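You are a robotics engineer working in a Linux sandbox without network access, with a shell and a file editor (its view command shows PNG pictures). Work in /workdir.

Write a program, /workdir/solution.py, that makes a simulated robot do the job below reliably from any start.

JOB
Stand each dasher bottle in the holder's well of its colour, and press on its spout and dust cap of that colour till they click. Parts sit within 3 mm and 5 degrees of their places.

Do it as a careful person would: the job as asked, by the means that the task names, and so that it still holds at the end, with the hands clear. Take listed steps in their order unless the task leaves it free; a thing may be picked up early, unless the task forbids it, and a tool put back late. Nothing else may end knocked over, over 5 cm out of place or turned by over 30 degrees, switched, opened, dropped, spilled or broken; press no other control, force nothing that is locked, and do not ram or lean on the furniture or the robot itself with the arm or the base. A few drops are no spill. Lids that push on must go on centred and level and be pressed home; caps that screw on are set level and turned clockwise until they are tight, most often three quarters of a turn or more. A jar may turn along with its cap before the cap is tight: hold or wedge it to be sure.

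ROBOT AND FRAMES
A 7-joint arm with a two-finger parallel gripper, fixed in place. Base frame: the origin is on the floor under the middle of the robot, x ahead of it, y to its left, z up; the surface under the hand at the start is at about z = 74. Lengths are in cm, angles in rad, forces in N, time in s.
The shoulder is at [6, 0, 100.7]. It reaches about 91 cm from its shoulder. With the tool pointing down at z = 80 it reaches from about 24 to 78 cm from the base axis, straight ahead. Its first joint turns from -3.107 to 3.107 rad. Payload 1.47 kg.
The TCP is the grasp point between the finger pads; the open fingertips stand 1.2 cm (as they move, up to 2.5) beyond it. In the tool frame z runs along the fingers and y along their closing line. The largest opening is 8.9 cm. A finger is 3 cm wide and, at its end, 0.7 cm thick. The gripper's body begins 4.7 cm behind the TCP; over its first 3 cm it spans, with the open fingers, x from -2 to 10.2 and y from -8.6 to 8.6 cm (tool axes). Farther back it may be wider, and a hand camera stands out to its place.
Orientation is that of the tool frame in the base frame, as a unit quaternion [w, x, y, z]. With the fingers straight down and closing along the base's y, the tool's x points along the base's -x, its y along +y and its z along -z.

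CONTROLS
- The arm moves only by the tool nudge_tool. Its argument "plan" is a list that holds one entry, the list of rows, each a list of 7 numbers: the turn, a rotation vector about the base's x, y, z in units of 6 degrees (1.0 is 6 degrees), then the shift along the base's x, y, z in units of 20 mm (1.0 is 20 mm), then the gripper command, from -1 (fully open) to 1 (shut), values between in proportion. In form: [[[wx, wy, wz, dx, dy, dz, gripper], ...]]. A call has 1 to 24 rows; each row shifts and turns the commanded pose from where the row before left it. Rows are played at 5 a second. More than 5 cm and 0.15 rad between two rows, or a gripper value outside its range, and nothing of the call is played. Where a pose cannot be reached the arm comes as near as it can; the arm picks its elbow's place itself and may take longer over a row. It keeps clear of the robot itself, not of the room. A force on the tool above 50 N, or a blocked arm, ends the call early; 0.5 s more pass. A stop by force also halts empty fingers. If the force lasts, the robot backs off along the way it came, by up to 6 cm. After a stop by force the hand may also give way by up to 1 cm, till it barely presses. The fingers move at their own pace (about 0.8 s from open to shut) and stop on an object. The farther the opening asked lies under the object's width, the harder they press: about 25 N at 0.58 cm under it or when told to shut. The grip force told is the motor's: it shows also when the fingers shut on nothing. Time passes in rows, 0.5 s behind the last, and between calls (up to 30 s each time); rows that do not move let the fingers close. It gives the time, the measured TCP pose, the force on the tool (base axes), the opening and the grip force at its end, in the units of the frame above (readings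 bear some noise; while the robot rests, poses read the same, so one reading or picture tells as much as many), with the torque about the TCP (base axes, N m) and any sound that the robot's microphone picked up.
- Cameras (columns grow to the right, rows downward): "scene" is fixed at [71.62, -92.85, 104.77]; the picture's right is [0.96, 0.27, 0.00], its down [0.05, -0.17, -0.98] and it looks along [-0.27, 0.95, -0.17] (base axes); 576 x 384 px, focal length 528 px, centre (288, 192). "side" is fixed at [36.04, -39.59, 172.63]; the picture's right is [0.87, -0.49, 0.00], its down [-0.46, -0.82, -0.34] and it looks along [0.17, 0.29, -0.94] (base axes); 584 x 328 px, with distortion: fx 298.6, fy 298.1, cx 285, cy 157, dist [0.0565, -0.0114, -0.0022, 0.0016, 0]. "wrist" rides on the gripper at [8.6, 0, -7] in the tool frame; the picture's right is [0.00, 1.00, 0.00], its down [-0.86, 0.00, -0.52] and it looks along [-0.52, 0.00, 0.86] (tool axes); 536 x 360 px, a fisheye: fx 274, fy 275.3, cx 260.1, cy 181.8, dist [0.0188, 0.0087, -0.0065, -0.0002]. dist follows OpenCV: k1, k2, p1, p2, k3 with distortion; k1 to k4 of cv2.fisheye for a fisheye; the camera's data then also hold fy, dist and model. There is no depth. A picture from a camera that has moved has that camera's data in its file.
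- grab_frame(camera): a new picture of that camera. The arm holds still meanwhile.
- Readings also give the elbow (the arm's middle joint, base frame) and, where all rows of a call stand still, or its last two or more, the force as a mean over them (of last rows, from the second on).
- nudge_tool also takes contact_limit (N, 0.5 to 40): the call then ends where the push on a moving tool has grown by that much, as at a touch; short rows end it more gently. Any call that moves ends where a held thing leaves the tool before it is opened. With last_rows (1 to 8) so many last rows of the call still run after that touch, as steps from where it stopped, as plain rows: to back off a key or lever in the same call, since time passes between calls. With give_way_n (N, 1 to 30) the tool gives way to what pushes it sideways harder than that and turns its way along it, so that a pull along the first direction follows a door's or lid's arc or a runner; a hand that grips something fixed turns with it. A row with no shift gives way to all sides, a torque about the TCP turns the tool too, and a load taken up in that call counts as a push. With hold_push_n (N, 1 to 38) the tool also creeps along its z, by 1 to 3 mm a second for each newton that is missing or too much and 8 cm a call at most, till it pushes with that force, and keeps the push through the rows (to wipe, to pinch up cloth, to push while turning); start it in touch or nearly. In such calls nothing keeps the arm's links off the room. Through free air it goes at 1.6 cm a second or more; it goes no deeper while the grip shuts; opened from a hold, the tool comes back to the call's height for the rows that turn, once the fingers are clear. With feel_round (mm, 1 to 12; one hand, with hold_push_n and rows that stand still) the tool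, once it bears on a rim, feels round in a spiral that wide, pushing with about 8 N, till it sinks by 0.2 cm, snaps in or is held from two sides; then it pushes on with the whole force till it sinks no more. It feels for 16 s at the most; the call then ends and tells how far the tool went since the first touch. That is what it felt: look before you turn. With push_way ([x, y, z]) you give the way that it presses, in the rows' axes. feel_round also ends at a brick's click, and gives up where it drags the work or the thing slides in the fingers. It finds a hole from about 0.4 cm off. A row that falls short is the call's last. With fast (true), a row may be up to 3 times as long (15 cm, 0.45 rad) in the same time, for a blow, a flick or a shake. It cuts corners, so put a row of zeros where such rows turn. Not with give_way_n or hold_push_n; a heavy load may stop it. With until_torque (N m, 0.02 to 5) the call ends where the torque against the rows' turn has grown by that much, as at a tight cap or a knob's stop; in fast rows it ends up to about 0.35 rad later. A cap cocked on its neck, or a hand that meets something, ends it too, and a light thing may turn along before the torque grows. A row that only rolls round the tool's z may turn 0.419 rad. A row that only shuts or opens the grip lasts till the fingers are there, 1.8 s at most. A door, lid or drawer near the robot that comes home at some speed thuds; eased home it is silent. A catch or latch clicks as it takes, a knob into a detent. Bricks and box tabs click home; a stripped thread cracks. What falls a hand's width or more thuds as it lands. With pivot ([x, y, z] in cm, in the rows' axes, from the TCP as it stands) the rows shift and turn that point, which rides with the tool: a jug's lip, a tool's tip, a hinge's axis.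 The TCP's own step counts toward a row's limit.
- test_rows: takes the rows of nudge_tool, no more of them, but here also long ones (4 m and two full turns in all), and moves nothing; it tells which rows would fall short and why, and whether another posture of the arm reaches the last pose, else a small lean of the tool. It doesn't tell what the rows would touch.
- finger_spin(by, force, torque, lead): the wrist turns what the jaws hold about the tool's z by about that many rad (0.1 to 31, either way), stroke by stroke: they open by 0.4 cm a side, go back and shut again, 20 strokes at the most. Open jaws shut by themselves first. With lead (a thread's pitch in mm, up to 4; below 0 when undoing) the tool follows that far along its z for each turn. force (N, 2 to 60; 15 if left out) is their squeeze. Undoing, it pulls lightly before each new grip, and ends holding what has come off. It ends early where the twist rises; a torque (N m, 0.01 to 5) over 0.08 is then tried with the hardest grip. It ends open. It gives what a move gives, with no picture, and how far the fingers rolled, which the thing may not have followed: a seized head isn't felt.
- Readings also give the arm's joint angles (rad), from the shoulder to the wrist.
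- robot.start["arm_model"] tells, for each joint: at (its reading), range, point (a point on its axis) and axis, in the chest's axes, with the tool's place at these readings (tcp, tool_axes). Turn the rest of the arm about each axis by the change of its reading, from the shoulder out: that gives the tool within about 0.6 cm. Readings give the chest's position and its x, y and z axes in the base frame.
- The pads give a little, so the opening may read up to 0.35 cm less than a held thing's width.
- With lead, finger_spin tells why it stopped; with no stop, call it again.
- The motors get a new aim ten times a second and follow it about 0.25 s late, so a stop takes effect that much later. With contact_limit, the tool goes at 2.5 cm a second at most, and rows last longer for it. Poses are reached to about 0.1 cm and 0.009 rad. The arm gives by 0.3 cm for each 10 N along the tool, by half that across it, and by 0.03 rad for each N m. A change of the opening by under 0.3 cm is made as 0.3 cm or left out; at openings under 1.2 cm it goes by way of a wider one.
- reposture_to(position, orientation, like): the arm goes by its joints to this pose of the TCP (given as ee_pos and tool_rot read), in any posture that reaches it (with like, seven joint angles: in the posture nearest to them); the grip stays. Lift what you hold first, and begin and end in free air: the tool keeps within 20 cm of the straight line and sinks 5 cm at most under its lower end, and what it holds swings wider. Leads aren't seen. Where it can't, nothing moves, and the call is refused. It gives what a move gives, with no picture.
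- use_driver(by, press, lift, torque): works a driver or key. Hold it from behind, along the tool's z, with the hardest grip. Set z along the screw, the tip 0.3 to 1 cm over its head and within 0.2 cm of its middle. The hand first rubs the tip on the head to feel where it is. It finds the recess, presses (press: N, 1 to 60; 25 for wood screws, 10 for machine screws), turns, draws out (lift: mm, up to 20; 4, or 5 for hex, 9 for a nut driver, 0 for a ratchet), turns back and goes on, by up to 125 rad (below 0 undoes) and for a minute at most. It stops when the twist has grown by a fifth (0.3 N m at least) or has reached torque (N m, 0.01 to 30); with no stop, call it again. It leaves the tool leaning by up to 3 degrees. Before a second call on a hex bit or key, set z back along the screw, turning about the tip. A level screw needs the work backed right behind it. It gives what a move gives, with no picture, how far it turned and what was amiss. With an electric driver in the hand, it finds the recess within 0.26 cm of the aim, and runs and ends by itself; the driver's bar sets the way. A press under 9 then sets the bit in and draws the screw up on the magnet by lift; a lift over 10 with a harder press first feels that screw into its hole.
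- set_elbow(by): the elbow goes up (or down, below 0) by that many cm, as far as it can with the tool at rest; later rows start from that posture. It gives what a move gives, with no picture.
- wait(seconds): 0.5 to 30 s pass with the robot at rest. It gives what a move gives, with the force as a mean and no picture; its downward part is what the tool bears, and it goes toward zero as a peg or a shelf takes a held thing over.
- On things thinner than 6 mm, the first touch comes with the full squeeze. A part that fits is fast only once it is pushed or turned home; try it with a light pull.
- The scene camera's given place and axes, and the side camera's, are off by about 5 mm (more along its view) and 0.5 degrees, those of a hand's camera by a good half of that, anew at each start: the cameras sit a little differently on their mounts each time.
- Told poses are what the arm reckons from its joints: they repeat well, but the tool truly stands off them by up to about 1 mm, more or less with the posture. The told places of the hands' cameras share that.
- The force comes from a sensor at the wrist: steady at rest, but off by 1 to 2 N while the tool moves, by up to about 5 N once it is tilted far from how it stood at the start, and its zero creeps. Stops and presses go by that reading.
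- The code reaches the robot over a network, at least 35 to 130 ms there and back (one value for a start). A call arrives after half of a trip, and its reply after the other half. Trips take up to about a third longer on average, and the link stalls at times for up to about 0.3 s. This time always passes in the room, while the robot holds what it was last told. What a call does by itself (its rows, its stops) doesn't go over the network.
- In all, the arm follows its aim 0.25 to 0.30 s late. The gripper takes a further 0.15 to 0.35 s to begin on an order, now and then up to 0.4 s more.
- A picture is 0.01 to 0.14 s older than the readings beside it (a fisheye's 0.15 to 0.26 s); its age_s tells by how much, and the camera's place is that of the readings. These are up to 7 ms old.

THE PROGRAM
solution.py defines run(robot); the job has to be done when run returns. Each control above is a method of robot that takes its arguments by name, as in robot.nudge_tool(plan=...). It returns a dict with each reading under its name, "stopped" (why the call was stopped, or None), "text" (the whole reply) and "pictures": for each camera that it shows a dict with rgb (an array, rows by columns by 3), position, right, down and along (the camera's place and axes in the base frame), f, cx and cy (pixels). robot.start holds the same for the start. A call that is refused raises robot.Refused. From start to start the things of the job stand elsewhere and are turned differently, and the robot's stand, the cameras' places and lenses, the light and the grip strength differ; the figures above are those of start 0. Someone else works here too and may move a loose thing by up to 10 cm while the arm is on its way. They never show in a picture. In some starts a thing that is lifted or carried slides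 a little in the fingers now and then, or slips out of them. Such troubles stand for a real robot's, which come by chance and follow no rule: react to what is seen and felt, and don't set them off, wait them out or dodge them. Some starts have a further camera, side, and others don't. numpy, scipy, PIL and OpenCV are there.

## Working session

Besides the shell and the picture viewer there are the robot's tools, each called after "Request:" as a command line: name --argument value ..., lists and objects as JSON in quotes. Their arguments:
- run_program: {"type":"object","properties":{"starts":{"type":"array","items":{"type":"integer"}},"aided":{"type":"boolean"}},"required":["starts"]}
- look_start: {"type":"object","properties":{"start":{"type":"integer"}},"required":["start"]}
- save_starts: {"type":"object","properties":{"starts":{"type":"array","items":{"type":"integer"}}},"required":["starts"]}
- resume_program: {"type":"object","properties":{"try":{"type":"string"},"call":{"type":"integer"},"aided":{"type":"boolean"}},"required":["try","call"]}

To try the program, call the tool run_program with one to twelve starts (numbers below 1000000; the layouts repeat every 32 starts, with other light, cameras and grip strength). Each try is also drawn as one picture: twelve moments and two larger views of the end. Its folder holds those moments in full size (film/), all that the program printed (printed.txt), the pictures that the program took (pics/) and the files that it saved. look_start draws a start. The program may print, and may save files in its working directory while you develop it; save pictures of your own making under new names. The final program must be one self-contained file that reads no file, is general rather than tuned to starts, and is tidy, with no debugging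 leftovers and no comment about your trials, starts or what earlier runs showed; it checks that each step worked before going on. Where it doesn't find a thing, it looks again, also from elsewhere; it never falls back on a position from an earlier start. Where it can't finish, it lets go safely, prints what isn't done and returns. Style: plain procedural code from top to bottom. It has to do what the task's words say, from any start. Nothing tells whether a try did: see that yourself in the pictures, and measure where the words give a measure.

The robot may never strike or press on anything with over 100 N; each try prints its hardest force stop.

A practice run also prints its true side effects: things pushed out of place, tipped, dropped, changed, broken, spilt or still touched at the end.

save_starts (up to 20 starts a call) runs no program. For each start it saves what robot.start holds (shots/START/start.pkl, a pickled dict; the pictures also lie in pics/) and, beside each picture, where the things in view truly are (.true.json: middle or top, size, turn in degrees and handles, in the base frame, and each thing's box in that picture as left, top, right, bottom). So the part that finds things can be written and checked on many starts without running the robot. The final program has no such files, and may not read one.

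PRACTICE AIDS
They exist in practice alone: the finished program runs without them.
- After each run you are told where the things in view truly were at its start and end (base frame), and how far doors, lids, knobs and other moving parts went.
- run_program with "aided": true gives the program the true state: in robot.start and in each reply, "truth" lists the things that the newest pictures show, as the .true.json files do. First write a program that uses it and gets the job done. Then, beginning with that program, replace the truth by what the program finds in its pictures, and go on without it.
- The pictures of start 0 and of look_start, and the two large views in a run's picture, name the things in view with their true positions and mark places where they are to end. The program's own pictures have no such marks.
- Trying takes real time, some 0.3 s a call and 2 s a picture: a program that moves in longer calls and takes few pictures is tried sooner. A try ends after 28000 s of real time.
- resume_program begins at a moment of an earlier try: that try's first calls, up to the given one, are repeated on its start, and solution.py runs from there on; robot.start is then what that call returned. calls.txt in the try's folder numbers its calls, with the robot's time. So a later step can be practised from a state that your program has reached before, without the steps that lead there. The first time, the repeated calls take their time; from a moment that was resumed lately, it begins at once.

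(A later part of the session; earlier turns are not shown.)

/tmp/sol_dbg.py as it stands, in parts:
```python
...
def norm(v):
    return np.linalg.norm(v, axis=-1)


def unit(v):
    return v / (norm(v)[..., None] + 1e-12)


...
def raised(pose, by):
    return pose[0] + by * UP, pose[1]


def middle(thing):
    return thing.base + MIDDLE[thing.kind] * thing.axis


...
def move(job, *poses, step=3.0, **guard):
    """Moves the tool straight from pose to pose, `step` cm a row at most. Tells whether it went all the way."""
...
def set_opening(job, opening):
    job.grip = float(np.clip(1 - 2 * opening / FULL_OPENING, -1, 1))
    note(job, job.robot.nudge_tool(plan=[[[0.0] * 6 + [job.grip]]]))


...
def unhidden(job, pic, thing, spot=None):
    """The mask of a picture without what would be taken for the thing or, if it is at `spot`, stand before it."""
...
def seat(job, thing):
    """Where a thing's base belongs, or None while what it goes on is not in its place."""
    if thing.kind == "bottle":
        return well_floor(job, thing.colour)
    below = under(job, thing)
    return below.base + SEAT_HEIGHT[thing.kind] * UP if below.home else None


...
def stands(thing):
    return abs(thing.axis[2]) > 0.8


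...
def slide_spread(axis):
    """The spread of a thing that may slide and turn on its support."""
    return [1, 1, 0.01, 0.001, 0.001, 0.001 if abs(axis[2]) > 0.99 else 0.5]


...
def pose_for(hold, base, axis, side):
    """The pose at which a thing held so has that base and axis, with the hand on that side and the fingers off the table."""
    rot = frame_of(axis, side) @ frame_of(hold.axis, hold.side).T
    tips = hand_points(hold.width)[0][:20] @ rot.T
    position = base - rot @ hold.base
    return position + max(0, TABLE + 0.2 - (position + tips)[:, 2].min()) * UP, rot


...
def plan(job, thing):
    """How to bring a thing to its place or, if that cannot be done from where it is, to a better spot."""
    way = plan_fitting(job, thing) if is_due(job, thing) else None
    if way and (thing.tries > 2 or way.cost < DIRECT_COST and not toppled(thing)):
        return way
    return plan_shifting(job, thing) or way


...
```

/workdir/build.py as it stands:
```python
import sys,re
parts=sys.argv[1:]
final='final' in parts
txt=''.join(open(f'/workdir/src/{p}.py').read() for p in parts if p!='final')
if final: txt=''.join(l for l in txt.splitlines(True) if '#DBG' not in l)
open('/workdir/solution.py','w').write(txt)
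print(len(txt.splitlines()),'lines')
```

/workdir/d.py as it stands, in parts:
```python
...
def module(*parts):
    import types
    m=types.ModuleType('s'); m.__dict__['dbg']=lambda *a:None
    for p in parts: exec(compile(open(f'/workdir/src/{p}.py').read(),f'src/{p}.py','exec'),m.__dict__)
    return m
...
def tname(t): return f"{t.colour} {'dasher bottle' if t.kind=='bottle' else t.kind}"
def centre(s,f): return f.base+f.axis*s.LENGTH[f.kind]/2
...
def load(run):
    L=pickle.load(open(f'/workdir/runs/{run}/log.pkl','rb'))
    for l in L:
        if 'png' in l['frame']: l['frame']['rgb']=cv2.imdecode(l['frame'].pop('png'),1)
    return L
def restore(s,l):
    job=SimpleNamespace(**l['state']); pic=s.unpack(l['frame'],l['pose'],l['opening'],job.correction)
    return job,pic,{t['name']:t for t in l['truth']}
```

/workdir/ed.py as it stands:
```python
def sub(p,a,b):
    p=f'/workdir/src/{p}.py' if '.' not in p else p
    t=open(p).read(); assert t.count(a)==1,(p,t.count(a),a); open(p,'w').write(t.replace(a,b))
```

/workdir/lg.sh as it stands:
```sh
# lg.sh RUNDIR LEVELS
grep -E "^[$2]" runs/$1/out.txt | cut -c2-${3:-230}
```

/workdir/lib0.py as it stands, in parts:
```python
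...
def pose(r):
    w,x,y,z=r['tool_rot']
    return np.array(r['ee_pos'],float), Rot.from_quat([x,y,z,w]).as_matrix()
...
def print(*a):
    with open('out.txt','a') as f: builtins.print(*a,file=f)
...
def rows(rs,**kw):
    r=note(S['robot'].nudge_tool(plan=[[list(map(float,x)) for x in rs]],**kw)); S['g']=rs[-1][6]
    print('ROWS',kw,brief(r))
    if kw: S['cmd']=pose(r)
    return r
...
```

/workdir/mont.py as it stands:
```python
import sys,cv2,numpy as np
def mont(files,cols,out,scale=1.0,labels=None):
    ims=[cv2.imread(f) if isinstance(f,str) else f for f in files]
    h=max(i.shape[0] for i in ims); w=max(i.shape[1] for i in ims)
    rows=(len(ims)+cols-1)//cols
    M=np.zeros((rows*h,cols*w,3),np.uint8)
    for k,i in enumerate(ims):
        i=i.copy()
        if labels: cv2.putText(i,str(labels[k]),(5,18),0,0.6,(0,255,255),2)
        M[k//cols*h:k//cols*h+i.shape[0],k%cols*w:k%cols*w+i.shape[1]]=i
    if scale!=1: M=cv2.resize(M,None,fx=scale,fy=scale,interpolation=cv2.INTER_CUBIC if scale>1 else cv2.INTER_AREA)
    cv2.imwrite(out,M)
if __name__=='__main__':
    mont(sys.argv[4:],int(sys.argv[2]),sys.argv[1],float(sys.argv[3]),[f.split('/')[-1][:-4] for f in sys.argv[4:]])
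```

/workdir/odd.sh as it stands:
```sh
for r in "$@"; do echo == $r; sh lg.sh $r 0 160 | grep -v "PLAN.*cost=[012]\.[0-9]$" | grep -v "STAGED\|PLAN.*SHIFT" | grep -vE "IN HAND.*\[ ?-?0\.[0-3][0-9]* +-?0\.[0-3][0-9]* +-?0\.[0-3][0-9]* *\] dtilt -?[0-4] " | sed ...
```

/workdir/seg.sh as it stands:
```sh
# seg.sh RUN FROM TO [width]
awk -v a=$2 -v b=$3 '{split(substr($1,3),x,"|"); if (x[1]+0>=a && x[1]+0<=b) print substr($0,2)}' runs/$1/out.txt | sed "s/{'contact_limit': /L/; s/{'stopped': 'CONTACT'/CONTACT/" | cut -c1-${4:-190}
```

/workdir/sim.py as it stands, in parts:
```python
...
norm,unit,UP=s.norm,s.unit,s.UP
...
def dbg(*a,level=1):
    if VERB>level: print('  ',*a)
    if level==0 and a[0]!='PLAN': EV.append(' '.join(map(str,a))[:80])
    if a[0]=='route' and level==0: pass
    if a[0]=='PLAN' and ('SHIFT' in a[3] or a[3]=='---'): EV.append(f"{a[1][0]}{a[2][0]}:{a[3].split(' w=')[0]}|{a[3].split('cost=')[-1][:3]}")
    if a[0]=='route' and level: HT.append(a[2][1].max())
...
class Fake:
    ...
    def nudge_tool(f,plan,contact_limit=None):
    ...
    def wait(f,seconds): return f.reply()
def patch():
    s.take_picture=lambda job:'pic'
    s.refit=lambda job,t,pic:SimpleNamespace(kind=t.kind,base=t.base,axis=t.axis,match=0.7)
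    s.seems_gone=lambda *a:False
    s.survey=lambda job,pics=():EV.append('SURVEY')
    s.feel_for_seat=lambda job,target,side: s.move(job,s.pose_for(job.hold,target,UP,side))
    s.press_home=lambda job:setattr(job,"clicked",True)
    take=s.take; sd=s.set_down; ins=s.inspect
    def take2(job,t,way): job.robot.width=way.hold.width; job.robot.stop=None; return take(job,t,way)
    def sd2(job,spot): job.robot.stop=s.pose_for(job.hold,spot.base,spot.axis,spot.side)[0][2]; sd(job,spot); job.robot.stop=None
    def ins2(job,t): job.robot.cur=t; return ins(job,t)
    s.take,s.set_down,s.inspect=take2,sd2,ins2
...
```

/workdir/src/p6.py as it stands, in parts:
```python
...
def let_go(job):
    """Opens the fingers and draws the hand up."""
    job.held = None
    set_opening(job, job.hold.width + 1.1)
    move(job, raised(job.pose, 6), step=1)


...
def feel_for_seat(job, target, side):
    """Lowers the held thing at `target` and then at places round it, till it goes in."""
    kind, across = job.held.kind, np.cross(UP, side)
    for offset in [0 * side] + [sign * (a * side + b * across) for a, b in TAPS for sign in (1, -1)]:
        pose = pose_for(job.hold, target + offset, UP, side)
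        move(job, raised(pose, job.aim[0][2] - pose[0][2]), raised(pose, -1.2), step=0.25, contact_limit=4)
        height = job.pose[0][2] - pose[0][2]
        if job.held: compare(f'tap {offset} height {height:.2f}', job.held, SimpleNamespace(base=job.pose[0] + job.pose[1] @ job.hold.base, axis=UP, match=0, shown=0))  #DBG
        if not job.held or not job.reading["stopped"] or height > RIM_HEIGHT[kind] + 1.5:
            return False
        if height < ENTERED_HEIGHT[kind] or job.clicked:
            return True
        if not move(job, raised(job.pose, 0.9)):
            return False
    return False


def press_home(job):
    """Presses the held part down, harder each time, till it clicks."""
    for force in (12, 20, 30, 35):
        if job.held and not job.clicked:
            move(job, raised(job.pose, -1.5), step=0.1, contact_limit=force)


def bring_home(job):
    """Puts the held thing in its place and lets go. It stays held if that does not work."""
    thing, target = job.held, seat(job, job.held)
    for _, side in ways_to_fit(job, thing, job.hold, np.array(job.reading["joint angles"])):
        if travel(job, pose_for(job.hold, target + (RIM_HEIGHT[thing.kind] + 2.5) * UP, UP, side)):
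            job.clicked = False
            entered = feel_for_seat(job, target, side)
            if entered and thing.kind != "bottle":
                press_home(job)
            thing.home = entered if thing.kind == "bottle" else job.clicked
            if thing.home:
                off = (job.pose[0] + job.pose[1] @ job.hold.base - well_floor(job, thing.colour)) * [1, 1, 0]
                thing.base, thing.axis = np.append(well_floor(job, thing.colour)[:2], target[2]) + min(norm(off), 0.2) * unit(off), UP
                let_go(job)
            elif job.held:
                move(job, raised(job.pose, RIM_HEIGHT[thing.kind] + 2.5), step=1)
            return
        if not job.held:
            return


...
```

Request:
resume_program --try "019_start39" --call 162 --aided true

```text
start 39: the program ran to its end; ended at 325 s after 14 calls; force stops 0; side effects: dasher blue spout on the floor; picture: runs/020_start39/film.png
truly, at the start (base frame, cm): red dasher bottle middle [62.2, 31.8, 79.2], turned -115.0 degrees; yellow dasher bottle middle [49.1, 46.1, 79.2], turned -101.0 degrees; green dasher bottle middle [37.6, 47.0, 79.2], turned 6.0 degrees; blue dasher bottle middle [38.2, 53.7, 79.2], turned -86.0 degrees; purple dasher bottle middle [70.0, 48.8, 79.2], turned -154.0 degrees; red spout middle [59.0, 44.4, 75.3], turned 145.0 degrees; red dust cap middle [31.6, 18.5, 74.8], turned -6.0 degrees; yellow spout middle [63.5, 24.4, 75.3], turned -122.0 degrees; yellow dust cap middle [24.8, 30.3, 74.8], turned -128.0 degrees; green spout middle [27.1, 49.9, 75.3], turned 159.0 degrees; green dust cap middle [25.2, 24.1, 74.8], turned -39.0 degrees; blue spout middle [53.4, 19.3, 75.3], turned -110.0 degrees; blue dust cap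 middle [29.0, 30.4, 74.8], turned 78.0 degrees; purple spout middle [41.2, 18.0, 75.3], turned -29.0 degrees; purple dust cap middle [69.6, 35.6, 74.8], turned -154.0 degrees
truly, at the end (base frame, cm): red dasher bottle middle [30.0, 37.0, 80.2], turned -84.0 degrees; yellow dasher bottle middle [36.7, 37.1, 80.2], turned -101.0 degrees; green dasher bottle middle [43.5, 36.9, 80.2], turned -9.0 degrees; blue dasher bottle middle [50.3, 37.0, 80.2], turned -101.0 degrees; purple dasher bottle middle [57.1, 37.1, 80.2], turned -154.0 degrees; red spout middle [47.0, 55.3, 75.3], turned -127.0 degrees; red dust cap middle [31.6, 18.5, 74.8], turned -6.0 degrees; yellow spout middle [63.5, 24.4, 75.3], turned -122.0 degrees; yellow dust cap middle [24.8, 30.3, 74.8], turned -128.0 degrees; green spout middle [27.1, 49.9, 75.3], turned 159.0 degrees; green dust cap middle [25.2, 24.1, 74.8], turned -39.0 degrees; blue spout middle [42.2, 23.8, 1.3], turned -133.0 degrees; blue dust cap middle [55.1, 47.5, 74.8], turned 64.0 degrees; purple spout middle [41.2, 18.0, 75.3], turned -29.0 degrees; purple dust cap middle [69.6, 35.6, 74.8], turned -154.0 degrees; spout block middle [43.5, 27.7, 75.3], turned 0.0 degrees
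start 315.8 [53.95, 19.03, 83.12] [0.9, -0.6, 0.3] 4.35 None [([53.4, 19.3, 75.3], 91)]
0 316.8 [53.95, 19.04, 82.12] [0.8, -0.1, 0.6] 4.35 None [([57.5, 18.2, 75.3], 91)]
1 317.8 [54.0, 18.98, 81.09] [0.8, 0.0, 0.4] 4.35 thud [([47.1, 18.7, 7.4], 81)]
2 318.9 [54.05, 18.92, 80.08] [1.3, 0.2, 0.4] 4.35 None [([42.2, 23.8, 1.3], 91)]
3 319.9 [54.1, 18.83, 79.1] [1.0, 0.1, 0.4] 4.35 None [([42.2, 23.8, 1.3], 91)]
4 320.9 [54.07, 18.84, 78.08] [1.3, -0.4, 0.3] 4.35 None [([42.2, 23.8, 1.3], 91)]
5 321.9 [54.15, 18.75, 77.08] [0.9, -0.1, 0.2] 4.35 None [([42.2, 23.8, 1.3], 91)]
end 324.5 [54.13, 18.76, 77.09] [0.8, 0.0, 0.3] 4.35 None [([42.2, 23.8, 1.3], 91)]
```

```bash
cd /workdir && sh odd.sh 019_start34 019_start37 019_start40 019_start41 019_start43 019_start45 019_start47 019_start48 019_start49 019_start51 | cut -c1-170; grep -n "PLAN red dust" runs/019_start38/out.txt; cat > solution.py <<'E'
import numpy as np
def show(tag,r):
    T={t['name']:t for t in r.get('truth') or []}
    print(tag,r['time'],r['ee_pos'],r['wrist_force'],r['opening'],r.get('heard'),str(r['stopped'])[:30],[(T[k]['centre'],T[k]['tilt']) for k in ('red dust cap','red spout') if k in T])
def run(robot):
    r=robot.wait(seconds=0.5); show('start',r)
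    r=robot.nudge_tool(plan=[[[0,0,0,0,0,-0.125,1]]*12],contact_limit=4); show('a',r)
    for i in range(12):
        r=robot.nudge_tool(plan=[[[0,0,0,0,0,-0.125,1]]],contact_limit=4); show(i,r)
        if i>=5: robot.grab_frame(camera='wrist')
        if r['opening']<0.5: break
    r=robot.nudge_tool(plan=[[[0,0,0,0,0,0,0.3]]]); show('open',r)
    robot.grab_frame(camera='wrist')
    r=robot.nudge_tool(plan=[[[0,0,0,0,0,0.5,0.3]]*6]); show('up',r)
E
```

```text
== 019_start34
[58|106] IN HAND blue dasher bottle offset(tool) [-0.17  0.    4.03] dtilt 0 z 89.12 nudge_tool
[58|106]    . nudge  [61.99, 10.6, 89.12] F [-0.1, 0.1, 0.1] w 0.0 18.1 {'stopped': 'stopped in row 4: the held thing left the tool; the commanded pose is now 
[58|107] TAKE FAILED
[305|583] PLAN yellow dust cap slant 75 w=1.7 open=3.5 cost=3.7
[328|624] PLAN blue dust cap slant -60 w=1.6 open=2.5 cost=3.8
[402|758] END real 826 surveys 3 pics 54 tries [1, 1, 1, 2, 1, 1, 1, 2, 1, 1, 2, 1, 1, 1, 1] left []
== 019_start37
[247|479] IN HAND blue spout offset(tool) [-0.05  0.03  0.29] dtilt 11 z 81.38 nudge_tool
[415|791] END real 878 surveys 2 pics 52 tries [1, 1, 1, 1, 1, 2, 1, 1, 1, 1, 2, 1, 1, 2, 2] left []
== 019_start40
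[158|308] IN HAND purple spout offset(tool) [-3.39 -3.36  7.98] dtilt 77 z 84.77 nudge_tool
[158|308]    . nudge  [38.6, 55.53, 84.77] F [-0.3, -0.2, -0.1] w 0.0 21.8 {'stopped': 'stopped in row 4: the held thing left the tool; the commanded pose is n
[248|470] TRUTH MOVED green spout [36.8, 19.9, 75.3] -> [43.6, 19.7, 75.3] tilt 91
[251|478] TAKE FAILED
[283|526] IN HAND green spout offset(tool) [-0.54  0.    0.17] dtilt 5 z 91.94 nudge_tool
[303|564] IN HAND purple spout offset(tool) [5.22 0.61 2.33] dtilt -19 z 80.97 nudge_tool
[303|564]    . nudge  [35.06, 57.62, 80.97] F [-0.6, -0.5, -0.5] w 0.0 23.1 {'stopped': 'stopped in row 4: the held thing left the tool; the commanded pose is 
[303|565] TAKE FAILED
[320|589] SURVEY e.5 
[332|611] IN HAND purple spout offset(tool) [ 0.3  -0.01 -0.33] dtilt -19 z 81.01 nudge_tool
[333|613] IN HAND purple spout offset(tool) [ 0.24 -0.07 -0.35] dtilt 20 z 91.91 nudge_tool
[356|658] IN HAND purple dust cap offset(tool) [ 0.94 -0.07  1.34] dtilt 0 z 81.12 nudge_tool
[357|660] IN HAND purple dust cap offset(tool) [ 1.72 -0.27  3.83] dtilt -1 z 81.21 nudge_tool
[357|660]    . nudge  [31.41, 20.02, 81.21] F [-0.1, -0.9, -1.0] w 0.0 22.7 {'stopped': 'stopped in row 1: the held thing left the tool; the commanded pose is 
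[537|981] END real 1021 surveys 6 pics 79 tries [1, 1, 1, 1, 1, 1, 2, 2, 1, 4, 1, 2, 1, 2, 2] left []
== 019_start41
[306|592] TRUTH MOVED yellow dust cap [54.5, 22.1, 74.8] -> [46.9, 23.3, 74.8] tilt 92
[309|599] TAKE FAILED
[384|725] END real 784 surveys 3 pics 52 tries [1, 1, 1, 1, 1, 2, 1, 1, 1, 1, 1, 2, 1, 1, 1] left []
== 019_start43
[28|38] SURVEY e.5 pd:.
[93|184] IN HAND green dasher bottle offset(tool) [-0.35 -0.09 -0.  ] dtilt 0 z 89.06 nudge_tool
[182|366] IN HAND purple spout offset(tool) [-0.42 -0.07  0.06] dtilt 3 z 90.17 nudge_tool
[204|413] IN HAND red spout offset(tool) [ 0.32 -0.   -0.09] dtilt 1 z 84.67 nudge_tool
[269|541] TRUTH MOVED green spout [51.8, 36.9, 75.3] -> [48.7, 44.6, 75.3] tilt 91
[272|546] TAKE FAILED
[289|568] SURVEY e.5 e.5 
[322|631] IN HAND blue spout offset(tool) [-5.1  -0.25  2.17] dtilt -1 z 80.98 nudge_tool
[323|632] IN HAND blue spout offset(tool) [-4.92 -0.67  2.95] dtilt 1 z 81.09 nudge_tool
[323|632]    . nudge  [61.23, 37.73, 81.09] F [0.7, -0.7, -0.3] w 0.0 17.7 {'stopped': 'stopped in row 1: the held thing left the tool; the commanded pose is n
[394|765] PLAN green dust cap slant 75 w=1.7 open=3.5 cost=3.1
[508|978] IN HAND purple dust cap offset(tool) [ 0.04 -0.14 -0.  ] dtilt -1 z 81.33 nudge_tool
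[552|1060] END real 1072 surveys 4 pics 70 tries [1, 1, 1, 1, 1, 2, 1, 3, 2, 1, 2, 2, 1, 2, 2] left []
== 019_start45
[8|10] REFUSED [ 0.84 -0.59  0.02  2.16  0.02  1.18 -0.02] -> [-0.34 -0.89  0.1   2.68  0.53  1.05 -1.32]
[200|407] TRUTH MOVED blue spout [64.7, 24.5, 75.3] -> [64.2, 18.3, 75.3] tilt 91
[203|416] TAKE FAILED
[205|417] REFUSED [ 0.27  0.83  0.08  1.27  0.19  1.16 -2.1 ] -> [-0.37 -0.9   0.1   2.68  0.55  1.06 -1.33]
[408|811] REFUSED [-0.81  0.96  0.63  1.04  0.47  1.63 -1.95] -> [-0.37 -0.9   0.1   2.68  0.55  1.06 -1.33]
[425|837] END real 857 surveys 3 pics 56 tries [1, 1, 1, 1, 1, 1, 1, 1, 2, 2, 1, 1, 2, 1, 2] left []
== 019_start47
[28|36] SURVEY bs:.38e.3 pd:.
[255|499] SURVEY bs:.38e.2 
[448|864] END real 919 surveys 3 pics 60 tries [1, 1, 1, 1, 1, 2, 2, 1, 2, 1, 2, 1, 2, 2, 1] left []
== 019_start48
[75|141] IN HAND red dasher bottle offset(tool) [ 0.07 -0.12  3.87] dtilt 0 z 88.96 nudge_tool
[75|141]    . nudge  [62.18, -27.59, 88.96] F [-0.1, 0.1, -0.1] w 0.0 16.0 {'stopped': 'stopped in row 5: the held thing left the tool; the commanded pose is n
[75|142] TAKE FAILED
[317|591] TRUTH MOVED blue spout [60.4, 10.0, 75.3] -> [59.8, 9.5, 75.3] tilt 91
[418|785] IN HAND green dust cap offset(tool) [-0.26 -0.05  0.45] dtilt 0 z 88.96 nudge_tool
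[460|852] END real 911 surveys 4 pics 64 tries [2, 1, 1, 1, 1, 2, 3, 2, 2, 1, 1, 1, 1, 1, 1] left []
== 019_start49
[329|633] TRUTH MOVED red dust cap [35.7, 30.2, 74.8] -> [43.5, 24.5, 74.8] tilt 92
[332|641] TAKE FAILED
[448|847] END real 883 surveys 3 pics 59 tries [1, 1, 1, 1, 1, 2, 1, 2, 1, 2, 2, 1, 2, 1, 1] left []
== 019_start51
[192|396] REFUSED [ 1.01  0.9   0.4   1.02 -0.57  2.3  -0.27] -> [ 0.55  0.41  0.02  1.51 -0.01  0.82  0.01]
[375|753] TRUTH MOVED purple dust cap [57.5, 37.3, 88.7] -> [56.8, 37.6, 88.7] tilt 3
[376|754] TRUTH MOVED purple spout [56.9, 37.5, 86.9] -> [57.1, 36.9, 86.9] tilt 0
[376|754] TRUTH MOVED purple dust cap [56.8, 37.6, 88.7] -> [57.1, 36.9, 88.6] tilt 0
[394|780] END real 837 surveys 2 pics 49 tries [1, 1, 1, 1, 1, 2, 2, 1, 2, 1, 1, 1, 1, 1, 1] left []
439:0[312|603] PLAN red dust cap slant -75 w=1.7 open=3.5 cost=2.8
```

Request:
resume_program --try "019_start38" --call 322 --aided true

```text
start 38: the program ran to its end; ended at 648 s after 24 calls; force stops 0; side effects: none; picture: runs/021_start38/film.png
truly, at the start (base frame, cm): red dasher bottle middle [70.1, -6.7, 79.2], turned -86.0 degrees; yellow dasher bottle middle [60.9, 27.9, 79.2], turned -42.0 degrees; green dasher bottle middle [60.1, -13.7, 79.2], turned 154.0 degrees; blue dasher bottle middle [45.1, 24.5, 79.2], turned 94.0 degrees; purple dasher bottle middle [71.4, 19.6, 79.2], turned -107.0 degrees; red spout middle [71.0, 7.8, 75.3], turned -149.0 degrees; red dust cap middle [62.9, 2.6, 74.8], turned -124.0 degrees; yellow spout middle [38.2, 23.3, 75.3], turned 139.0 degrees; yellow dust cap middle [36.8, 8.9, 74.8], turned 57.0 degrees; green spout middle [31.9, 19.9, 75.3], turned -156.0 degrees; green dust cap middle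 [36.3, -14.5, 74.8], turned -20.0 degrees; blue spout middle [61.5, 20.2, 75.3], turned 91.0 degrees; blue dust cap middle [63.7, 9.2, 74.8], turned 159.0 degrees; purple spout middle [32.2, -0.2, 75.3], turned 126.0 degrees; purple dust cap middle [35.2, -9.7, 74.8], turned 81.0 degrees; spout block middle [42.7, 6.5, 75.3], turned -90.0 degrees
truly, at the end (base frame, cm): red dasher bottle middle [52.1, 20.0, 80.2], turned -56.0 degrees; yellow dasher bottle middle [52.0, 13.3, 80.2], turned -57.0 degrees; green dasher bottle middle [52.1, 6.5, 80.2], turned 169.0 degrees; blue dasher bottle middle [51.9, -0.3, 80.2], turned 64.0 degrees; purple dasher bottle middle [52.1, -7.1, 80.2], turned -137.0 degrees; red spout middle [52.1, 20.0, 86.9], turned -118.0 degrees; red dust cap middle [52.1, 20.0, 88.6], turned 79.0 degrees; yellow spout middle [52.0, 13.3, 86.9], turned -173.0 degrees; yellow dust cap middle [36.8, 8.9, 74.8], turned 57.0 degrees; green spout middle [52.1, 6.5, 86.9], turned -37.0 degrees; green dust cap middle [52.1, 6.5, 88.6], turned -26.0 degrees; blue spout middle [51.9, -0.3, 86.9], turned -171.0 degrees; blue dust cap middle [63.7, 9.2, 74.8], turned 159.0 degrees; purple spout middle [52.1, -7.1, 86.9], turned -82.0 degrees; purple dust cap middle [52.1, -7.1, 88.6], turned -58.0 degrees; spout block middle [42.7, 6.5, 75.3], turned -90.0 degrees
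start 630.2 [52.06, 22.53, 89.45] [-0.1, 0.6, 1.0] 1.52 None None [([52.1, 20.0, 88.8], 1), ([52.1, 20.0, 86.9], 0)]
a 631.3 [52.08, 22.49, 89.28] [-0.2, 0.8, -1.2] 1.52 snap stopped in row 3: the force on [([52.1, 20.0, 88.6], 1), ([52.1, 20.0, 86.9], 0)]
0 632.1 [52.09, 22.52, 89.27] [-1.2, 0.8, 3.3] 1.52 None None [([52.1, 20.0, 88.6], 1), ([52.1, 20.0, 86.9], 0)]
1 633.3 [52.08, 22.53, 89.27] [-0.2, 0.8, 0.5] 1.52 None stopped in row 1: the force on [([52.1, 20.1, 88.6], 1), ([52.1, 20.0, 86.9], 0)]
2 634.5 [52.03, 22.51, 89.26] [0.3, 0.6, 0.4] 1.52 None stopped in row 1: the force on [([52.1, 20.0, 88.6], 1), ([52.1, 20.0, 86.9], 0)]
3 635.6 [52.06, 22.51, 89.27] [0.1, 0.9, 0.6] 1.52 None stopped in row 1: the force on [([52.1, 20.0, 88.6], 1), ([52.1, 20.0, 86.9], 0)]
4 636.8 [52.07, 22.51, 89.27] [-0.1, 0.6, 0.7] 1.52 None stopped in row 1: the force on [([52.1, 20.0, 88.6], 1), ([52.1, 20.0, 86.9], 0)]
5 637.9 [52.08, 22.51, 89.27] [-0.2, 0.8, 0.6] 1.52 None stopped in row 1: the force on [([52.1, 20.0, 88.6], 1), ([52.1, 20.0, 86.9], 0)]
6 639.1 [52.09, 22.51, 89.27] [-0.3, 0.8, 0.2] 1.52 None stopped in row 1: the force on [([52.1, 20.0, 88.6], 1), ([52.1, 20.0, 86.9], 0)]
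7 640.2 [52.04, 22.52, 89.26] [0.3, 0.3, 0.5] 1.52 None stopped in row 1: the force on [([52.1, 20.0, 88.6], 1), ([52.1, 20.0, 86.9], 0)]
8 641.4 [52.06, 22.51, 89.27] [0.0, 0.8, 0.5] 1.52 None stopped in row 1: the force on [([52.1, 20.0, 88.6], 1), ([52.1, 20.0, 86.9], 0)]
9 642.7 [52.08, 22.5, 89.27] [0.0, 0.5, 0.5] 1.52 None stopped in row 1: the force on [([52.1, 20.0, 88.6], 1), ([52.1, 20.0, 86.9], 0)]
10 643.8 [52.09, 22.5, 89.27] [-0.2, 0.6, 0.3] 1.52 None stopped in row 1: the force on [([52.1, 20.0, 88.6], 1), ([52.1, 20.0, 86.9], 0)]
11 645.0 [52.04, 22.52, 89.26] [0.3, 0.7, 0.3] 1.52 None stopped in row 1: the force on [([52.1, 20.0, 88.6], 1), ([52.1, 20.0, 86.9], 0)]
open 646.5 [52.07, 22.46, 89.29] [0.1, 0.0, -0.3] 3.12 None None [([52.1, 20.0, 88.6], 0), ([52.1, 20.0, 86.9], 0)]
up 648.4 [52.03, 22.46, 95.25] [0.2, 0.4, -0.3] 3.12 None None [([52.1, 20.0, 88.6], 0), ([52.1, 20.0, 86.9], 0)]
```

```bash
cd /workdir && cat > press.py <<'E'
import re,glob,sys,collections
import numpy as np
C=collections.Counter(); rows=[]
for f in sorted(glob.glob('runs/*/out.txt')):
    if f[5:8]<sys.argv[1]: continue
    Ls=open(f).read().splitlines(); plan=None
    for i,line in enumerate(Ls):
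        m=re.search(r'PLAN (\w+) (bottle|spout|dust cap) (.*?) w=',line)
        if m: plan=m; ws=[]; continue
        m=re.search(r' w (\S+) (\S+) (.*)',line)
        if m and plan:
            if float(m[2])>10: ws.append(float(m[1]))
            if 'snap' in m[3]:
                lim=re.search(r"contact_limit': (\d+)",line)
                C[plan[2],lim and lim[1]]+=1
                if plan[2]=='dust cap': rows.append((plan[3],ws[0],ws[-1]-ws[0],f[5:-8],plan[1],lim and lim[1]))
print(sorted(C.items(),key=str))
by=collections.defaultdict(list)
for r in rows: by[r[0].replace('-','')].append(r)
for k,v in by.items():
    d=np.array([r[2] for r in v]); print(k,len(v),'w0',np.percentile([r[1] for r in v],[0,50,100]),'dw',np.percentile(d,[0,5,25,50,75,100]).round(2),[(r[3],r[4],r[5],round(r[2],2)) for r in v if r[2]<-0.07])
E
python3 press.py 017 | cut -c1-700; sh seg.sh 019_start48 414 421 200;  sh seg.sh 019_start51 371 377 200
```

```text
[(('dust cap', '12'), 95), (('dust cap', '20'), 1), (('dust cap', '4'), 32), (('spout', '12'), 121), (('spout', '20'), 1), (('spout', '30'), 1), (('spout', '4'), 6)]
slant 60 99 w0 [1.5  1.57 1.66] dw [-0.14 -0.08  0.    0.    0.    0.  ] [('017_start19', 'green', '12', -0.08), ('017_start19', 'red', '12', -0.08), ('017_start6', 'green', '12', -0.08), ('017_start6', 'yellow', '12', -0.14), ('019_start38', 'yellow', '12', -0.12), ('019_start41', 'blue', '12', -0.13), ('019_start48', 'yellow', '12', -0.08), ('019_start51', 'green', '12', -0.09)]
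slant 50 7 w0 [1.51 1.56 1.65] dw [-0.03 -0.02  0.    0.    0.    0.  ] []
slant 75 21 w0 [1.59 1.64 1.76] dw [-1.67 -0.31 -0.08 -0.02  0.    0.  ] [('017_start2', 'yellow', '12', -0.13), ('018_start35', 'blue', '20', -0.2), ('018_start46', 'yellow', '12', -1.67), ('019_start48', 'green', '12', -0.31), ('019_start48', 'blue', '12', -0.08), ('019_start51', 'purple', '12', -0.21)]
slant 0 1 w0 [1.63 1.63 1.63] dw [0. 0. 0. 0. 0. 0.] []
[414|772]    . nudge  [54.69, -23.75, 81.16] F [0.0, -0.6, -0.4] w 1.64 28.1 
[414|774] route [54.13  1.36 94.61] (22, array([82., 83., 87., 91., 93., 95.]))
[415|774]    . nudge  [54.12, 1.42, 94.8] F [-0.3, -0.6, 0.3] w 1.64 27.8 
[416|779]    . nudge L5} [54.11, 1.43, 94.62] F [-0.6, -0.7, 0.0] w 1.64 27.8 
[417|780]    . nudge L4} [54.13, 1.39, 89.28] F [-0.8, -0.9, 1.8] w 1.64 27.6 CONTACT}
[417|785] tap [0. 0. 0.] height 0.07 green dust cap match 0 shown 0 at [53.51 -0.88 88.77] tilt 0 ERR [ 0.01  0.02 -0.03] truetilt 2
[418|785] IN HAND green dust cap offset(tool) [-0.26 -0.05  0.45] dtilt 0 z 88.96 nudge_tool
[418|785]    . nudge L12} [54.2, 1.45, 88.96] F [-1.0, -0.5, 0.1] w 1.33 28.0 CONTACT, 'heard': 'snap'}
[419|788]    . nudge  [54.06, 1.49, 88.94] F [-0.4, -0.9, 0.1] w 2.81 0.0 
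[420|789]    . nudge  [53.99, 1.45, 95.02] F [-0.7, -0.7, 0.3] w 2.81 0.0 
[420|791] travel [ 40.48 -13.8   95.2 ] rise 3 drop 3 [ 0.3   0.68  0.22  1.51 -0.98  2.02 -0.67] [-0.39 -0.64  0.01  2.71  0.01  0.68 -0.01]
[421|791]    . nudge  [53.97, 1.47, 97.99] F [-0.9, -0.6, 0.6] w 2.81 0.1 
[371|742]    . nudge L5} [56.16, 35.03, 94.64] F [1.1, 0.1, 2.5] w 1.64 26.0 
[372|743]    . nudge L4} [56.18, 34.97, 89.24] F [0.8, -0.1, 5.0] w 1.64 26.6 
[373|748]    . nudge L4} [56.1, 34.98, 89.22] F [0.6, -0.1, 4.8] w 1.64 26.5 CONTACT}
[373|750] tap [-0. -0.  0.] height 0.01 purple dust cap match 0 shown 0 at [57.26 36.98 88.73] tilt 0 ERR [ 0.06 -0.02 -0.07] truetilt 1
[374|750] IN HAND purple dust cap offset(tool) [ 0.3  -0.02  0.27] dtilt 2 z 88.95 nudge_tool
[374|750]    . nudge L12} [56.2, 35.0, 88.95] F [0.7, 0.6, 3.8] w 1.43 26.8 CONTACT, 'heard': 'snap'}
[375|753] TRUTH MOVED purple dust cap [57.5, 37.3, 88.7] -> [56.8, 37.6, 88.7] tilt 3
[375|753]    . nudge  [56.13, 34.95, 88.93] F [1.5, 0.2, 3.8] w 2.85 0.1 
[376|754] TRUTH MOVED purple spout [56.9, 37.5, 86.9] -> [57.1, 36.9, 86.9] tilt 0
[376|754] TRUTH MOVED purple dust cap [56.8, 37.6, 88.7] -> [57.1, 36.9, 88.6] tilt 0
[376|754]    . nudge  [56.07, 34.96, 94.83] F [1.5, 0.1, 2.5] w 2.85 0.1 
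[376|756] travel [ 31.51  21.94 103.74] rise 3 drop 0 [ 2.39 -1.25 -1.68  2.37  0.17 -0.5  -1.43] [ 0.37 -0.83  0.1   2.65  0.55  1.01 -1.32]
[377|756]    . nudge  [56.17, 34.92, 97.88] F [1.7, -0.7, 2.3] w 2.85 0.1 
```

```bash
cd /workdir && sh seg.sh 019_start40 146 159 200 | grep -v "gone?"; echo; sh seg.sh 019_start40 294 304 200 | grep -v "gone?"; echo;  sh seg.sh 019_start40 323 340 200 | grep -v "gone?\|  \. "
```

```text
[146|289]    . nudge  [28.39, 42.55, 96.94] F [-1.2, -1.1, 0.0] w 8.89 0.1 
[148|293] PIC 22
[148|293] inspect purple spout match 0.63 shown 1.0 at [34.97 55.12 77.05] tilt 0 ERR [-0.03  0.02 -0.05] truetilt 0
[148|293] PLAN purple spout slant 0 w=2.6 open=4.4 cost=0.1
[149|293]    . nudge  [28.38, 42.55, 96.94] F [-1.0, -1.1, 0.0] w 4.44 0.0 
[149|295] travel [34.97 55.12 88.24] rise 0 drop 3 [ 1.27 -0.25 -0.35  2.64 -0.9  -0.06  0.73] [ 1.09  0.57 -0.    1.42  0.    1.16  1.09]
[150|295]    . repos  [34.96, 55.14, 91.2] F [-0.3, -0.5, -0.1] w 4.44 0.1 
[151|297]    . nudge  [34.98, 55.1, 88.18] F [-0.1, -0.3, 0.0] w 4.44 0.1 
[152|298]    . nudge L5} [34.99, 55.1, 84.27] F [-0.2, -0.2, 0.1] w 4.44 0.0 
[154|301] PIC 23
[154|301] hover purple spout match 0.53 shown 1.0 at [34.93 55.09 77.05] tilt 0 ERR [-0.07 -0.01 -0.05] truetilt 0
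[155|301]    . nudge L5} [34.98, 55.08, 78.27] F [-0.5, 0.1, 0.1] w 4.44 0.0 
[156|304]    . nudge  [34.98, 55.08, 78.27] F [-0.5, 0.0, 0.0] w 2.55 28.0 
[157|306]    . nudge  [34.98, 55.05, 82.24] F [0.0, -0.1, -0.2] w 2.55 28.3 
[157|308] route [57.16 37.05 92.27] (23, array([85., 85., 85., 85., 87., 93.]))
[158|308] IN HAND purple spout offset(tool) [-3.39 -3.36  7.98] dtilt 77 z 84.77 nudge_tool
[158|308]    . nudge  [38.6, 55.53, 84.77] F [-0.3, -0.2, -0.1] w 0.0 21.8 {'stopped': 'stopped in row 4: the held thing left the tool; the commanded pose is now the measured one'}
[158|310] SLIPPED OUT purple spout
[158|310] travel [ 31.49  21.93 103.74] rise 6 drop 0 [ 1.03  0.71  0.01  1.37 -0.    1.06  1.06] [ 0.37 -0.83  0.1   2.65  0.55  1.01 -1.32]
[159|310]    . nudge  [38.62, 55.56, 90.76] F [-0.4, -0.3, -0.5] w 0.0 22.7 

[294|550] PIC 44
[294|550] inspect purple spout match 0.55 shown 1.0 at [35.17 58.96 75.3 ] tilt 90 ERR [-0.03 -0.04 -0.3 ] truetilt 77
[294|550] PLAN purple spout slant -105 w=2.6 open=4.4 cost=0.5 SHIFT to [41.95 48.86 75.3 ] cost 0.2
[295|550]    . nudge  [32.72, 53.74, 95.19] F [-1.0, -0.5, 0.0] w 4.41 0.0 
[295|551] travel [35.07 57.57 86.99] rise 0 drop 3 [ 1.02  0.2   0.09  1.99 -0.04  0.56  0.03] [ 1.28  0.5  -0.24  1.65  0.31  0.79  2.52]
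[296|551]    . repos  [35.11, 57.56, 89.96] F [-0.6, -0.4, -0.3] w 4.41 0.0 
[297|555]    . nudge  [35.12, 57.6, 87.03] F [-0.3, -0.2, -0.2] w 4.41 0.1 
[298|556]    . nudge L5} [35.04, 57.56, 82.99] F [-0.7, -0.6, 0.0] w 4.41 0.2 
[300|559] PIC 45
[300|559] hover purple spout match 0.39 shown 1.0 at [35.16 59.04 75.3 ] tilt 90 ERR [-0.04  0.04 -0.3 ] truetilt 77
[301|559]    . nudge L5} [35.08, 57.62, 77.0] F [-0.6, -0.4, 0.1] w 4.41 0.0 
[302|562]    . nudge  [35.08, 57.62, 76.97] F [-0.6, -0.4, 0.1] w 2.55 27.8 
[303|564] IN HAND purple spout offset(tool) [5.22 0.61 2.33] dtilt -19 z 80.97 nudge_tool
[303|564]    . nudge  [35.06, 57.62, 80.97] F [-0.6, -0.5, -0.5] w 0.0 23.1 {'stopped': 'stopped in row 4: the held thing left the tool; the commanded pose is now the measured one'}
[303|565] SLIPPED OUT purple spout
[303|565] TAKE FAILED
[303|565] travel [ 31.49  21.93 103.74] rise 9 drop 0 [ 1.24  0.64 -0.18  1.71  0.38  0.6   2.43] [ 0.37 -0.83  0.1   2.65  0.55  1.01 -1.32]
[304|565]    . nudge  [35.01, 57.61, 89.97] F [-0.3, -0.6, -0.2] w 0.0 23.3 

[323|596] PIC 51
[323|596] inspect purple spout match 0.52 shown 1.0 at [34.31 54.8  75.3 ] tilt 90 ERR [ 0.01  0.2  -0.4 ] truetilt 71
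[323|596] PLAN purple spout slant -75 w=2.6 open=4.4 cost=1.5
[324|598] travel [34.31 54.89 86.99] rise 0 drop 3 [1.08 0.07 0.01 2.15 0.   0.52 0.  ] [ 1.27  0.83 -0.24  1.02  0.04  1.54  2.62]
[329|606] PIC 52
[329|606] hover purple spout match 0.51 shown 1.0 at [34.26 54.88 75.3 ] tilt 90 ERR [-0.04  0.28 -0.4 ] truetilt 71
[332|611] IN HAND purple spout offset(tool) [ 0.3  -0.01 -0.33] dtilt -19 z 81.01 nudge_tool
[332|613] route [57.97 35.58 91.13] (24, array([82., 82., 87., 88., 93., 94.]))
[333|613] IN HAND purple spout offset(tool) [ 0.24 -0.07 -0.35] dtilt 20 z 91.91 nudge_tool
[335|623] tap [ 0. -0.  0.] height 1.59 purple spout match 0 shown 0 at [57.12 37.11 88.55] tilt 0 ERR [-0.28  0.31  0.15] truetilt 19
[337|626] tap [ 0.19 -0.33  0.  ] height 0.95 purple spout match 0 shown 0 at [57.35 36.74 87.9 ] tilt 0 ERR [-0.15  0.34  0.2 ] truetilt 19
[340|633] IN HAND purple spout offset(tool) [ 0.02  0.02 -0.04] dtilt 1 z 86.97 nudge_tool
```

```bash
cd /workdir && export OMP_NUM_THREADS=1 && grep -hE "(inspect|hover) \w+ spout" runs/01[3-9]*/out.txt | awk '{print $NF}' | sort -n | uniq -c | tr '\n' ';'; echo; cat > c12.py <<'E'
from d import *
import os
s=module('p1','p2','p3','p4','p5','p6')
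rows=[]
for run in sorted(os.listdir('runs')):
    if run[:3] not in ('018','019'): continue
    L=load(run)
    for l in L:
        if not l.get('tag') or l['tag'][0] not in ('inspect','hover'): continue
        t=l['state']['things'][l['tag'][1]]
        if t.kind!='spout' or t.base is None or s.stands(t): continue
        job,pic,T=restore(s,l); t=job.things[l['tag'][1]]
        if np.linalg.norm(centre(s,t)-T[tname(t)]['centre'])>1: continue
        views=[(pic,s.unhidden(job,pic,t,s.middle(t)))]
        F=lambda b,a,r=(5,3,2,1.5): s.fit(t,b,a,views,s.slide_spread(a),reaches=r)
        a=F(t.base,t.axis)
        ax=s.unit(s.unit(t.axis*[1,1,0])+0.325*s.UP); b=F(s.middle(t)+0.15*s.UP-2.3*ax,ax)
        rows.append((l['tag'][0]=='hover',T[tname(t)]['tilt'],a.match,b.match))
        if b.match>a.match-0.03 or T[tname(t)]['tilt']<86: print(run,l['call'],l['tag'][0],t.colour,np.array(rows[-1][1:]),centre(s,b)-T[tname(t)]['centre'])
rows=np.array(rows)
for h in (0,1):
    r=rows[(rows[:,0]==h)&(rows[:,1]>86)]; print(h,len(r),np.percentile(r[:,2]-r[:,3],[0,2,5,25,50]))
E
python3 c12.py | cut -c1-200
```

```text
     39 0;      4 71;      2 77;    575 91;
018_start32 145 hover red [91.    0.59  0.59] [-0.03  0.03  0.38]
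018_start32 187 hover purple [91.    0.56  0.54] [ 0.02 -0.04  0.38]
018_start32 207 hover yellow [91.    0.56  0.59] [-0.17 -0.04  0.38]
018_start32 226 hover yellow [91.    0.59  0.57] [-0.02  0.1   0.38]
018_start32 267 hover blue [91.    0.56  0.53] [-0.1  -0.07  0.38]
018_start33 160 hover red [91.    0.62  0.6 ] [-0.18 -0.01  0.38]
018_start33 181 hover yellow [91.    0.57  0.58] [-0.    0.    0.38]
018_start33 223 hover green [91.    0.49  0.48] [0.11 0.08 0.38]
018_start35 184 hover blue [91.    0.39  0.41] [0.09 0.05 0.38]
018_start35 222 inspect yellow [91.    0.69  0.67] [0.05 0.26 0.38]
018_start35 228 hover yellow [91.    0.63  0.66] [-0.05  0.19  0.38]
018_start36 123 hover red [91.    0.56  0.54] [-0.09  0.09  0.38]
018_start36 221 hover blue [91.    0.49  0.46] [-0.2   0.05  0.38]
018_start36 262 hover purple [91.    0.53  0.52] [-0.08 -0.    0.38]
018_start42 212 hover yellow [91.    0.62  0.61] [ 0.07 -0.1   0.38]
018_start42 248 inspect purple [91.    0.46  0.45] [0.3  0.04 0.38]
018_start44 123 hover yellow [91.    0.64  0.62] [-0.01 -0.07  0.38]
018_start44 213 hover red [91.    0.54  0.58] [-0.08  0.09  0.38]
018_start44 253 hover green [91.    0.57  0.58] [-0.11  0.07  0.38]
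018_start46 188 hover blue [91.    0.51  0.5 ] [-0.17  0.15  0.38]
018_start46 208 hover yellow [91.    0.61  0.58] [-0.2   0.15  0.38]
018_start46 222 inspect red [91.    0.51  0.51] [0.04 0.09 0.38]
018_start46 228 hover red [91.   0.6  0.6] [0.06 0.14 0.38]
018_start46 243 inspect green [91.    0.5   0.49] [0.06 0.17 0.38]
018_start46 249 hover green [91.    0.54  0.53] [0.02 0.16 0.38]
018_start46 290 hover purple [91.    0.53  0.5 ] [-0.3   0.11  0.38]
018_start46 380 hover purple [91.    0.57  0.57] [-0.15 -0.12  0.38]
018_start50 31 inspect blue [91.    0.59  0.56] [-0.09 -0.04  0.38]
018_start50 156 hover blue [91.    0.48  0.54] [-0.1   0.07  0.38]
018_start50 239 hover green [91.    0.54  0.53] [0.03 0.06 0.38]
019_start34 172 hover red [91.    0.59  0.58] [ 0.06 -0.14  0.38]
019_start34 191 hover yellow [91.    0.55  0.6 ] [ 0.01 -0.02  0.38]
019_start34 211 hover blue [91.    0.45  0.47] [ 0.19 -0.07  0.38]
019_start37 180 hover yellow [91.    0.56  0.56] [ 0.11 -0.11  0.38]
019_start37 201 hover red [91.    0.59  0.58] [ 0.05 -0.01  0.38]
019_start37 223 hover green [91.    0.4   0.47] [-0.08 -0.04  0.38]
019_start37 244 hover blue [91.    0.48  0.47] [-0.19 -0.04  0.43]
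019_start38 151 hover purple [91.    0.54  0.54] [-0.02  0.12  0.38]
019_start38 172 hover red [91.    0.6   0.59] [-0.13  0.04  0.38]
019_start38 210 hover green [91.    0.58  0.57] [ 0.04 -0.    0.38]
019_start38 225 inspect yellow [91.    0.69  0.67] [-0.16  0.01  0.38]
019_start39 222 hover red [91.    0.56  0.55] [-0.19  0.08  0.38]
019_start39 264 hover green [91.    0.55  0.53] [-0.09  0.09  0.38]
019_start40 204 hover blue [91.    0.53  0.53] [-0.01 -0.06  0.38]
019_start40 294 inspect purple [77.    0.55  0.51] [-0.04  0.09  0.08]
019_start40 300 hover purple [77.    0.39  0.36] [-0.02  0.01  0.08]
019_start40 323 inspect purple [71.    0.52  0.58] [ 0.01 -0.08 -0.02]
019_start40 329 hover purple [71.    0.51  0.65] [-0.03  0.07 -0.02]
019_start41 141 hover purple [91.    0.46  0.43] [-0.06 -0.09  0.38]
019_start41 183 hover green [91.    0.55  0.64] [ 0.03 -0.04  0.38]
019_start43 143 hover yellow [91.    0.46  0.48] [ 0.45 -0.25  0.38]
019_start43 194 inspect red [91.    0.56  0.59] [0.04 0.3  0.38]
019_start43 200 hover red [91.    0.31  0.28] [0.27 0.23 0.38]
019_start43 219 hover red [91.    0.6   0.57] [ 0.21 -0.14  0.38]
019_start43 245 inspect green [91.    0.6   0.58] [-0.06  0.16  0.38]
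019_start43 251 hover green [91.    0.38  0.38] [0.23 0.19 0.38]
019_start43 298 hover green [91.    0.47  0.49] [ 0.09 -0.15  0.38]
019_start43 313 inspect blue [91.   0.6  0.6] [0.4  0.14 0.38]
019_start45 138 hover red [91.    0.58  0.59] [-0.01  0.05  0.38]
019_start45 159 hover yellow [91.    0.58  0.59] [-0.07  0.09  0.38]
019_start45 179 hover green [91.    0.53  0.52] [-0.1   0.08  0.38]
019_start47 224 hover green [91.    0.54  0.53] [-0.01 -0.41  0.38]
019_start47 301 hover red [91.    0.62  0.64] [0.12 0.03 0.38]
019_start48 191 hover red [91.    0.56  0.55] [-0.01  0.05  0.38]
019_start48 249 hover yellow [91.    0.57  0.58] [0.02 0.07 0.38]
019_start48 289 hover green [91.    0.49  0.5 ] [-0.05  0.06  0.38]
019_start49 201 hover green [91.    0.37  0.36] [ 0.02 -0.16  0.38]
019_start49 221 hover green [91.    0.5   0.48] [ 0.11 -0.13  0.38]
019_start51 118 hover purple [91.    0.36  0.43] [-0.01 -0.08  0.38]
019_start51 139 hover green [91.    0.47  0.47] [0.07 0.19 0.38]
019_start51 161 hover red [91.    0.45  0.46] [-0.21  0.15  0.38]
019_start51 203 hover yellow [91.    0.48  0.45] [ 0.   -0.14  0.38]
0 136 [-0.03  0.01  0.02  0.08  0.12]
1 129 [-0.09 -0.06 -0.03  0.01  0.03]
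```

```bash
cd /workdir && export OMP_NUM_THREADS=1 && python3 - <<'E'
from ed import sub
sub('p6','''def press_home(job):
    """Presses the held part down, harder each time, till it clicks."""
    for force in (12, 20, 30, 35):
        if job.held and not job.clicked:
            move(job, raised(job.pose, -1.5), step=0.1, contact_limit=force)
''','''def grip_again(job, thing, side, deeper):
    """Opens the fingers round a part that rests on its seat and grips it afresh, a little higher and by so much deeper."""
    job.held = None
    set_opening(job, job.hold.width + 1.4)
    base = np.append((job.pose[0] + job.pose[1] @ job.hold.base)[:2], seat(job, thing)[2] + 0.2)
    job.hold.base = job.hold.base + deeper * (side - 0.3 * UP) @ job.pose[1]
    move(job, pose_for(job.hold, base, UP, side), step=0.5, contact_limit=5)
    set_opening(job, 0)
    dbg('regrip', thing.colour, thing.kind, job.reading['opening'], level=int(abs(job.reading["opening"] - 1.72) < 0.15))  #DBG
    if abs(job.reading["opening"] - job.hold.width) < 0.45:
        job.held = thing


def press_home(job, thing, side):
    """Presses a part down, harder each time, till it clicks. A cap would be squeezed out of the shallow grip it came in."""
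    deeper = 0.8 if thing.kind == "dust cap" else 0
    for force in (12, 20, 30, 35):
        if not job.clicked and (deeper or not job.held):
            grip_again(job, thing, side, deeper)
            deeper = 0
        if job.clicked or not job.held:
            break
        move(job, raised(job.pose, -1.5), step=0.1, contact_limit=force)
    return job.clicked
''')
sub('p6','''            if entered and thing.kind != "bottle":
                press_home(job)
            thing.home = entered if thing.kind == "bottle" else job.clicked
''','''            thing.home = entered if thing.kind == "bottle" else (entered or not job.held) and press_home(job, thing, side)
''')
sub('p6','''    if job.held:
        let_go(job)
    return thing.home''','''    if job.grip == 1:
        let_go(job)
    return thing.home''')
sub('sim.py','s.press_home=lambda job:setattr(job,"clicked",True)','s.press_home=lambda *a:True')
E
sed -n '/^def bring_home/,/^# ---/p' src/p6.py; python3 build.py p1 p2 p3 p4 p5 p6 dev && timeout 500 python3 sim.py 5 2>&1 | tail -5 | cut -c1-200
```

```text
def bring_home(job):
    """Puts the held thing in its place and lets go. It stays held if that does not work."""
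    thing, target = job.held, seat(job, job.held)
    for _, side in ways_to_fit(job, thing, job.hold, np.array(job.reading["joint angles"])):
        if travel(job, pose_for(job.hold, target + (RIM_HEIGHT[thing.kind] + 2.5) * UP, UP, side)):
            job.clicked = False
            entered = feel_for_seat(job, target, side)
            thing.home = entered if thing.kind == "bottle" else (entered or not job.held) and press_home(job, thing, side)
            if thing.home:
                off = (job.pose[0] + job.pose[1] @ job.hold.base - well_floor(job, thing.colour)) * [1, 1, 0]
                thing.base, thing.axis = np.append(well_floor(job, thing.colour)[:2], target[2]) + min(norm(off), 0.2) * unit(off), UP
                let_go(job)
            elif job.held:
                move(job, raised(job.pose, RIM_HEIGHT[thing.kind] + 2.5), step=1)
            return
        if not job.held:
            return


# ---------------------------------------------------------------- the job
1366 lines
 5 19 [] ['rs:slant 105|0.5', 'rd:site 1.8 turn 90 lean 42 across -1.05|1.9', 'bd:slant 105|0.3', 'pd:slant -105|0.3'] [92. 97.] 1269 34
```

```bash
cd /workdir && export OMP_NUM_THREADS=1 && python3 - <<'E'
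from ed import sub
sub('p6','''    if abs(job.reading["opening"] - job.hold.width) < 0.45:
        job.held = thing
''','''    if -0.2 < job.reading["opening"] - job.hold.width < 0.45:
        job.held = thing
''')
E
cat > src/x5.py <<'E'

_feel = feel_for_seat
def feel_for_seat(job, target, side):
    ok = _feel(job, target, side)
    if ok and job.held.kind == 'spout' and not job.clicked and job.held.colour in ('red', 'blue'):
        dbg('STAGED release', level=0)
        job.held = None
        set_opening(job, job.hold.width + 1)
        return False
    return ok
E
python3 build.py p1 p2 p3 p4 p5 p6 dev x5
```

```text
1376 lines
```

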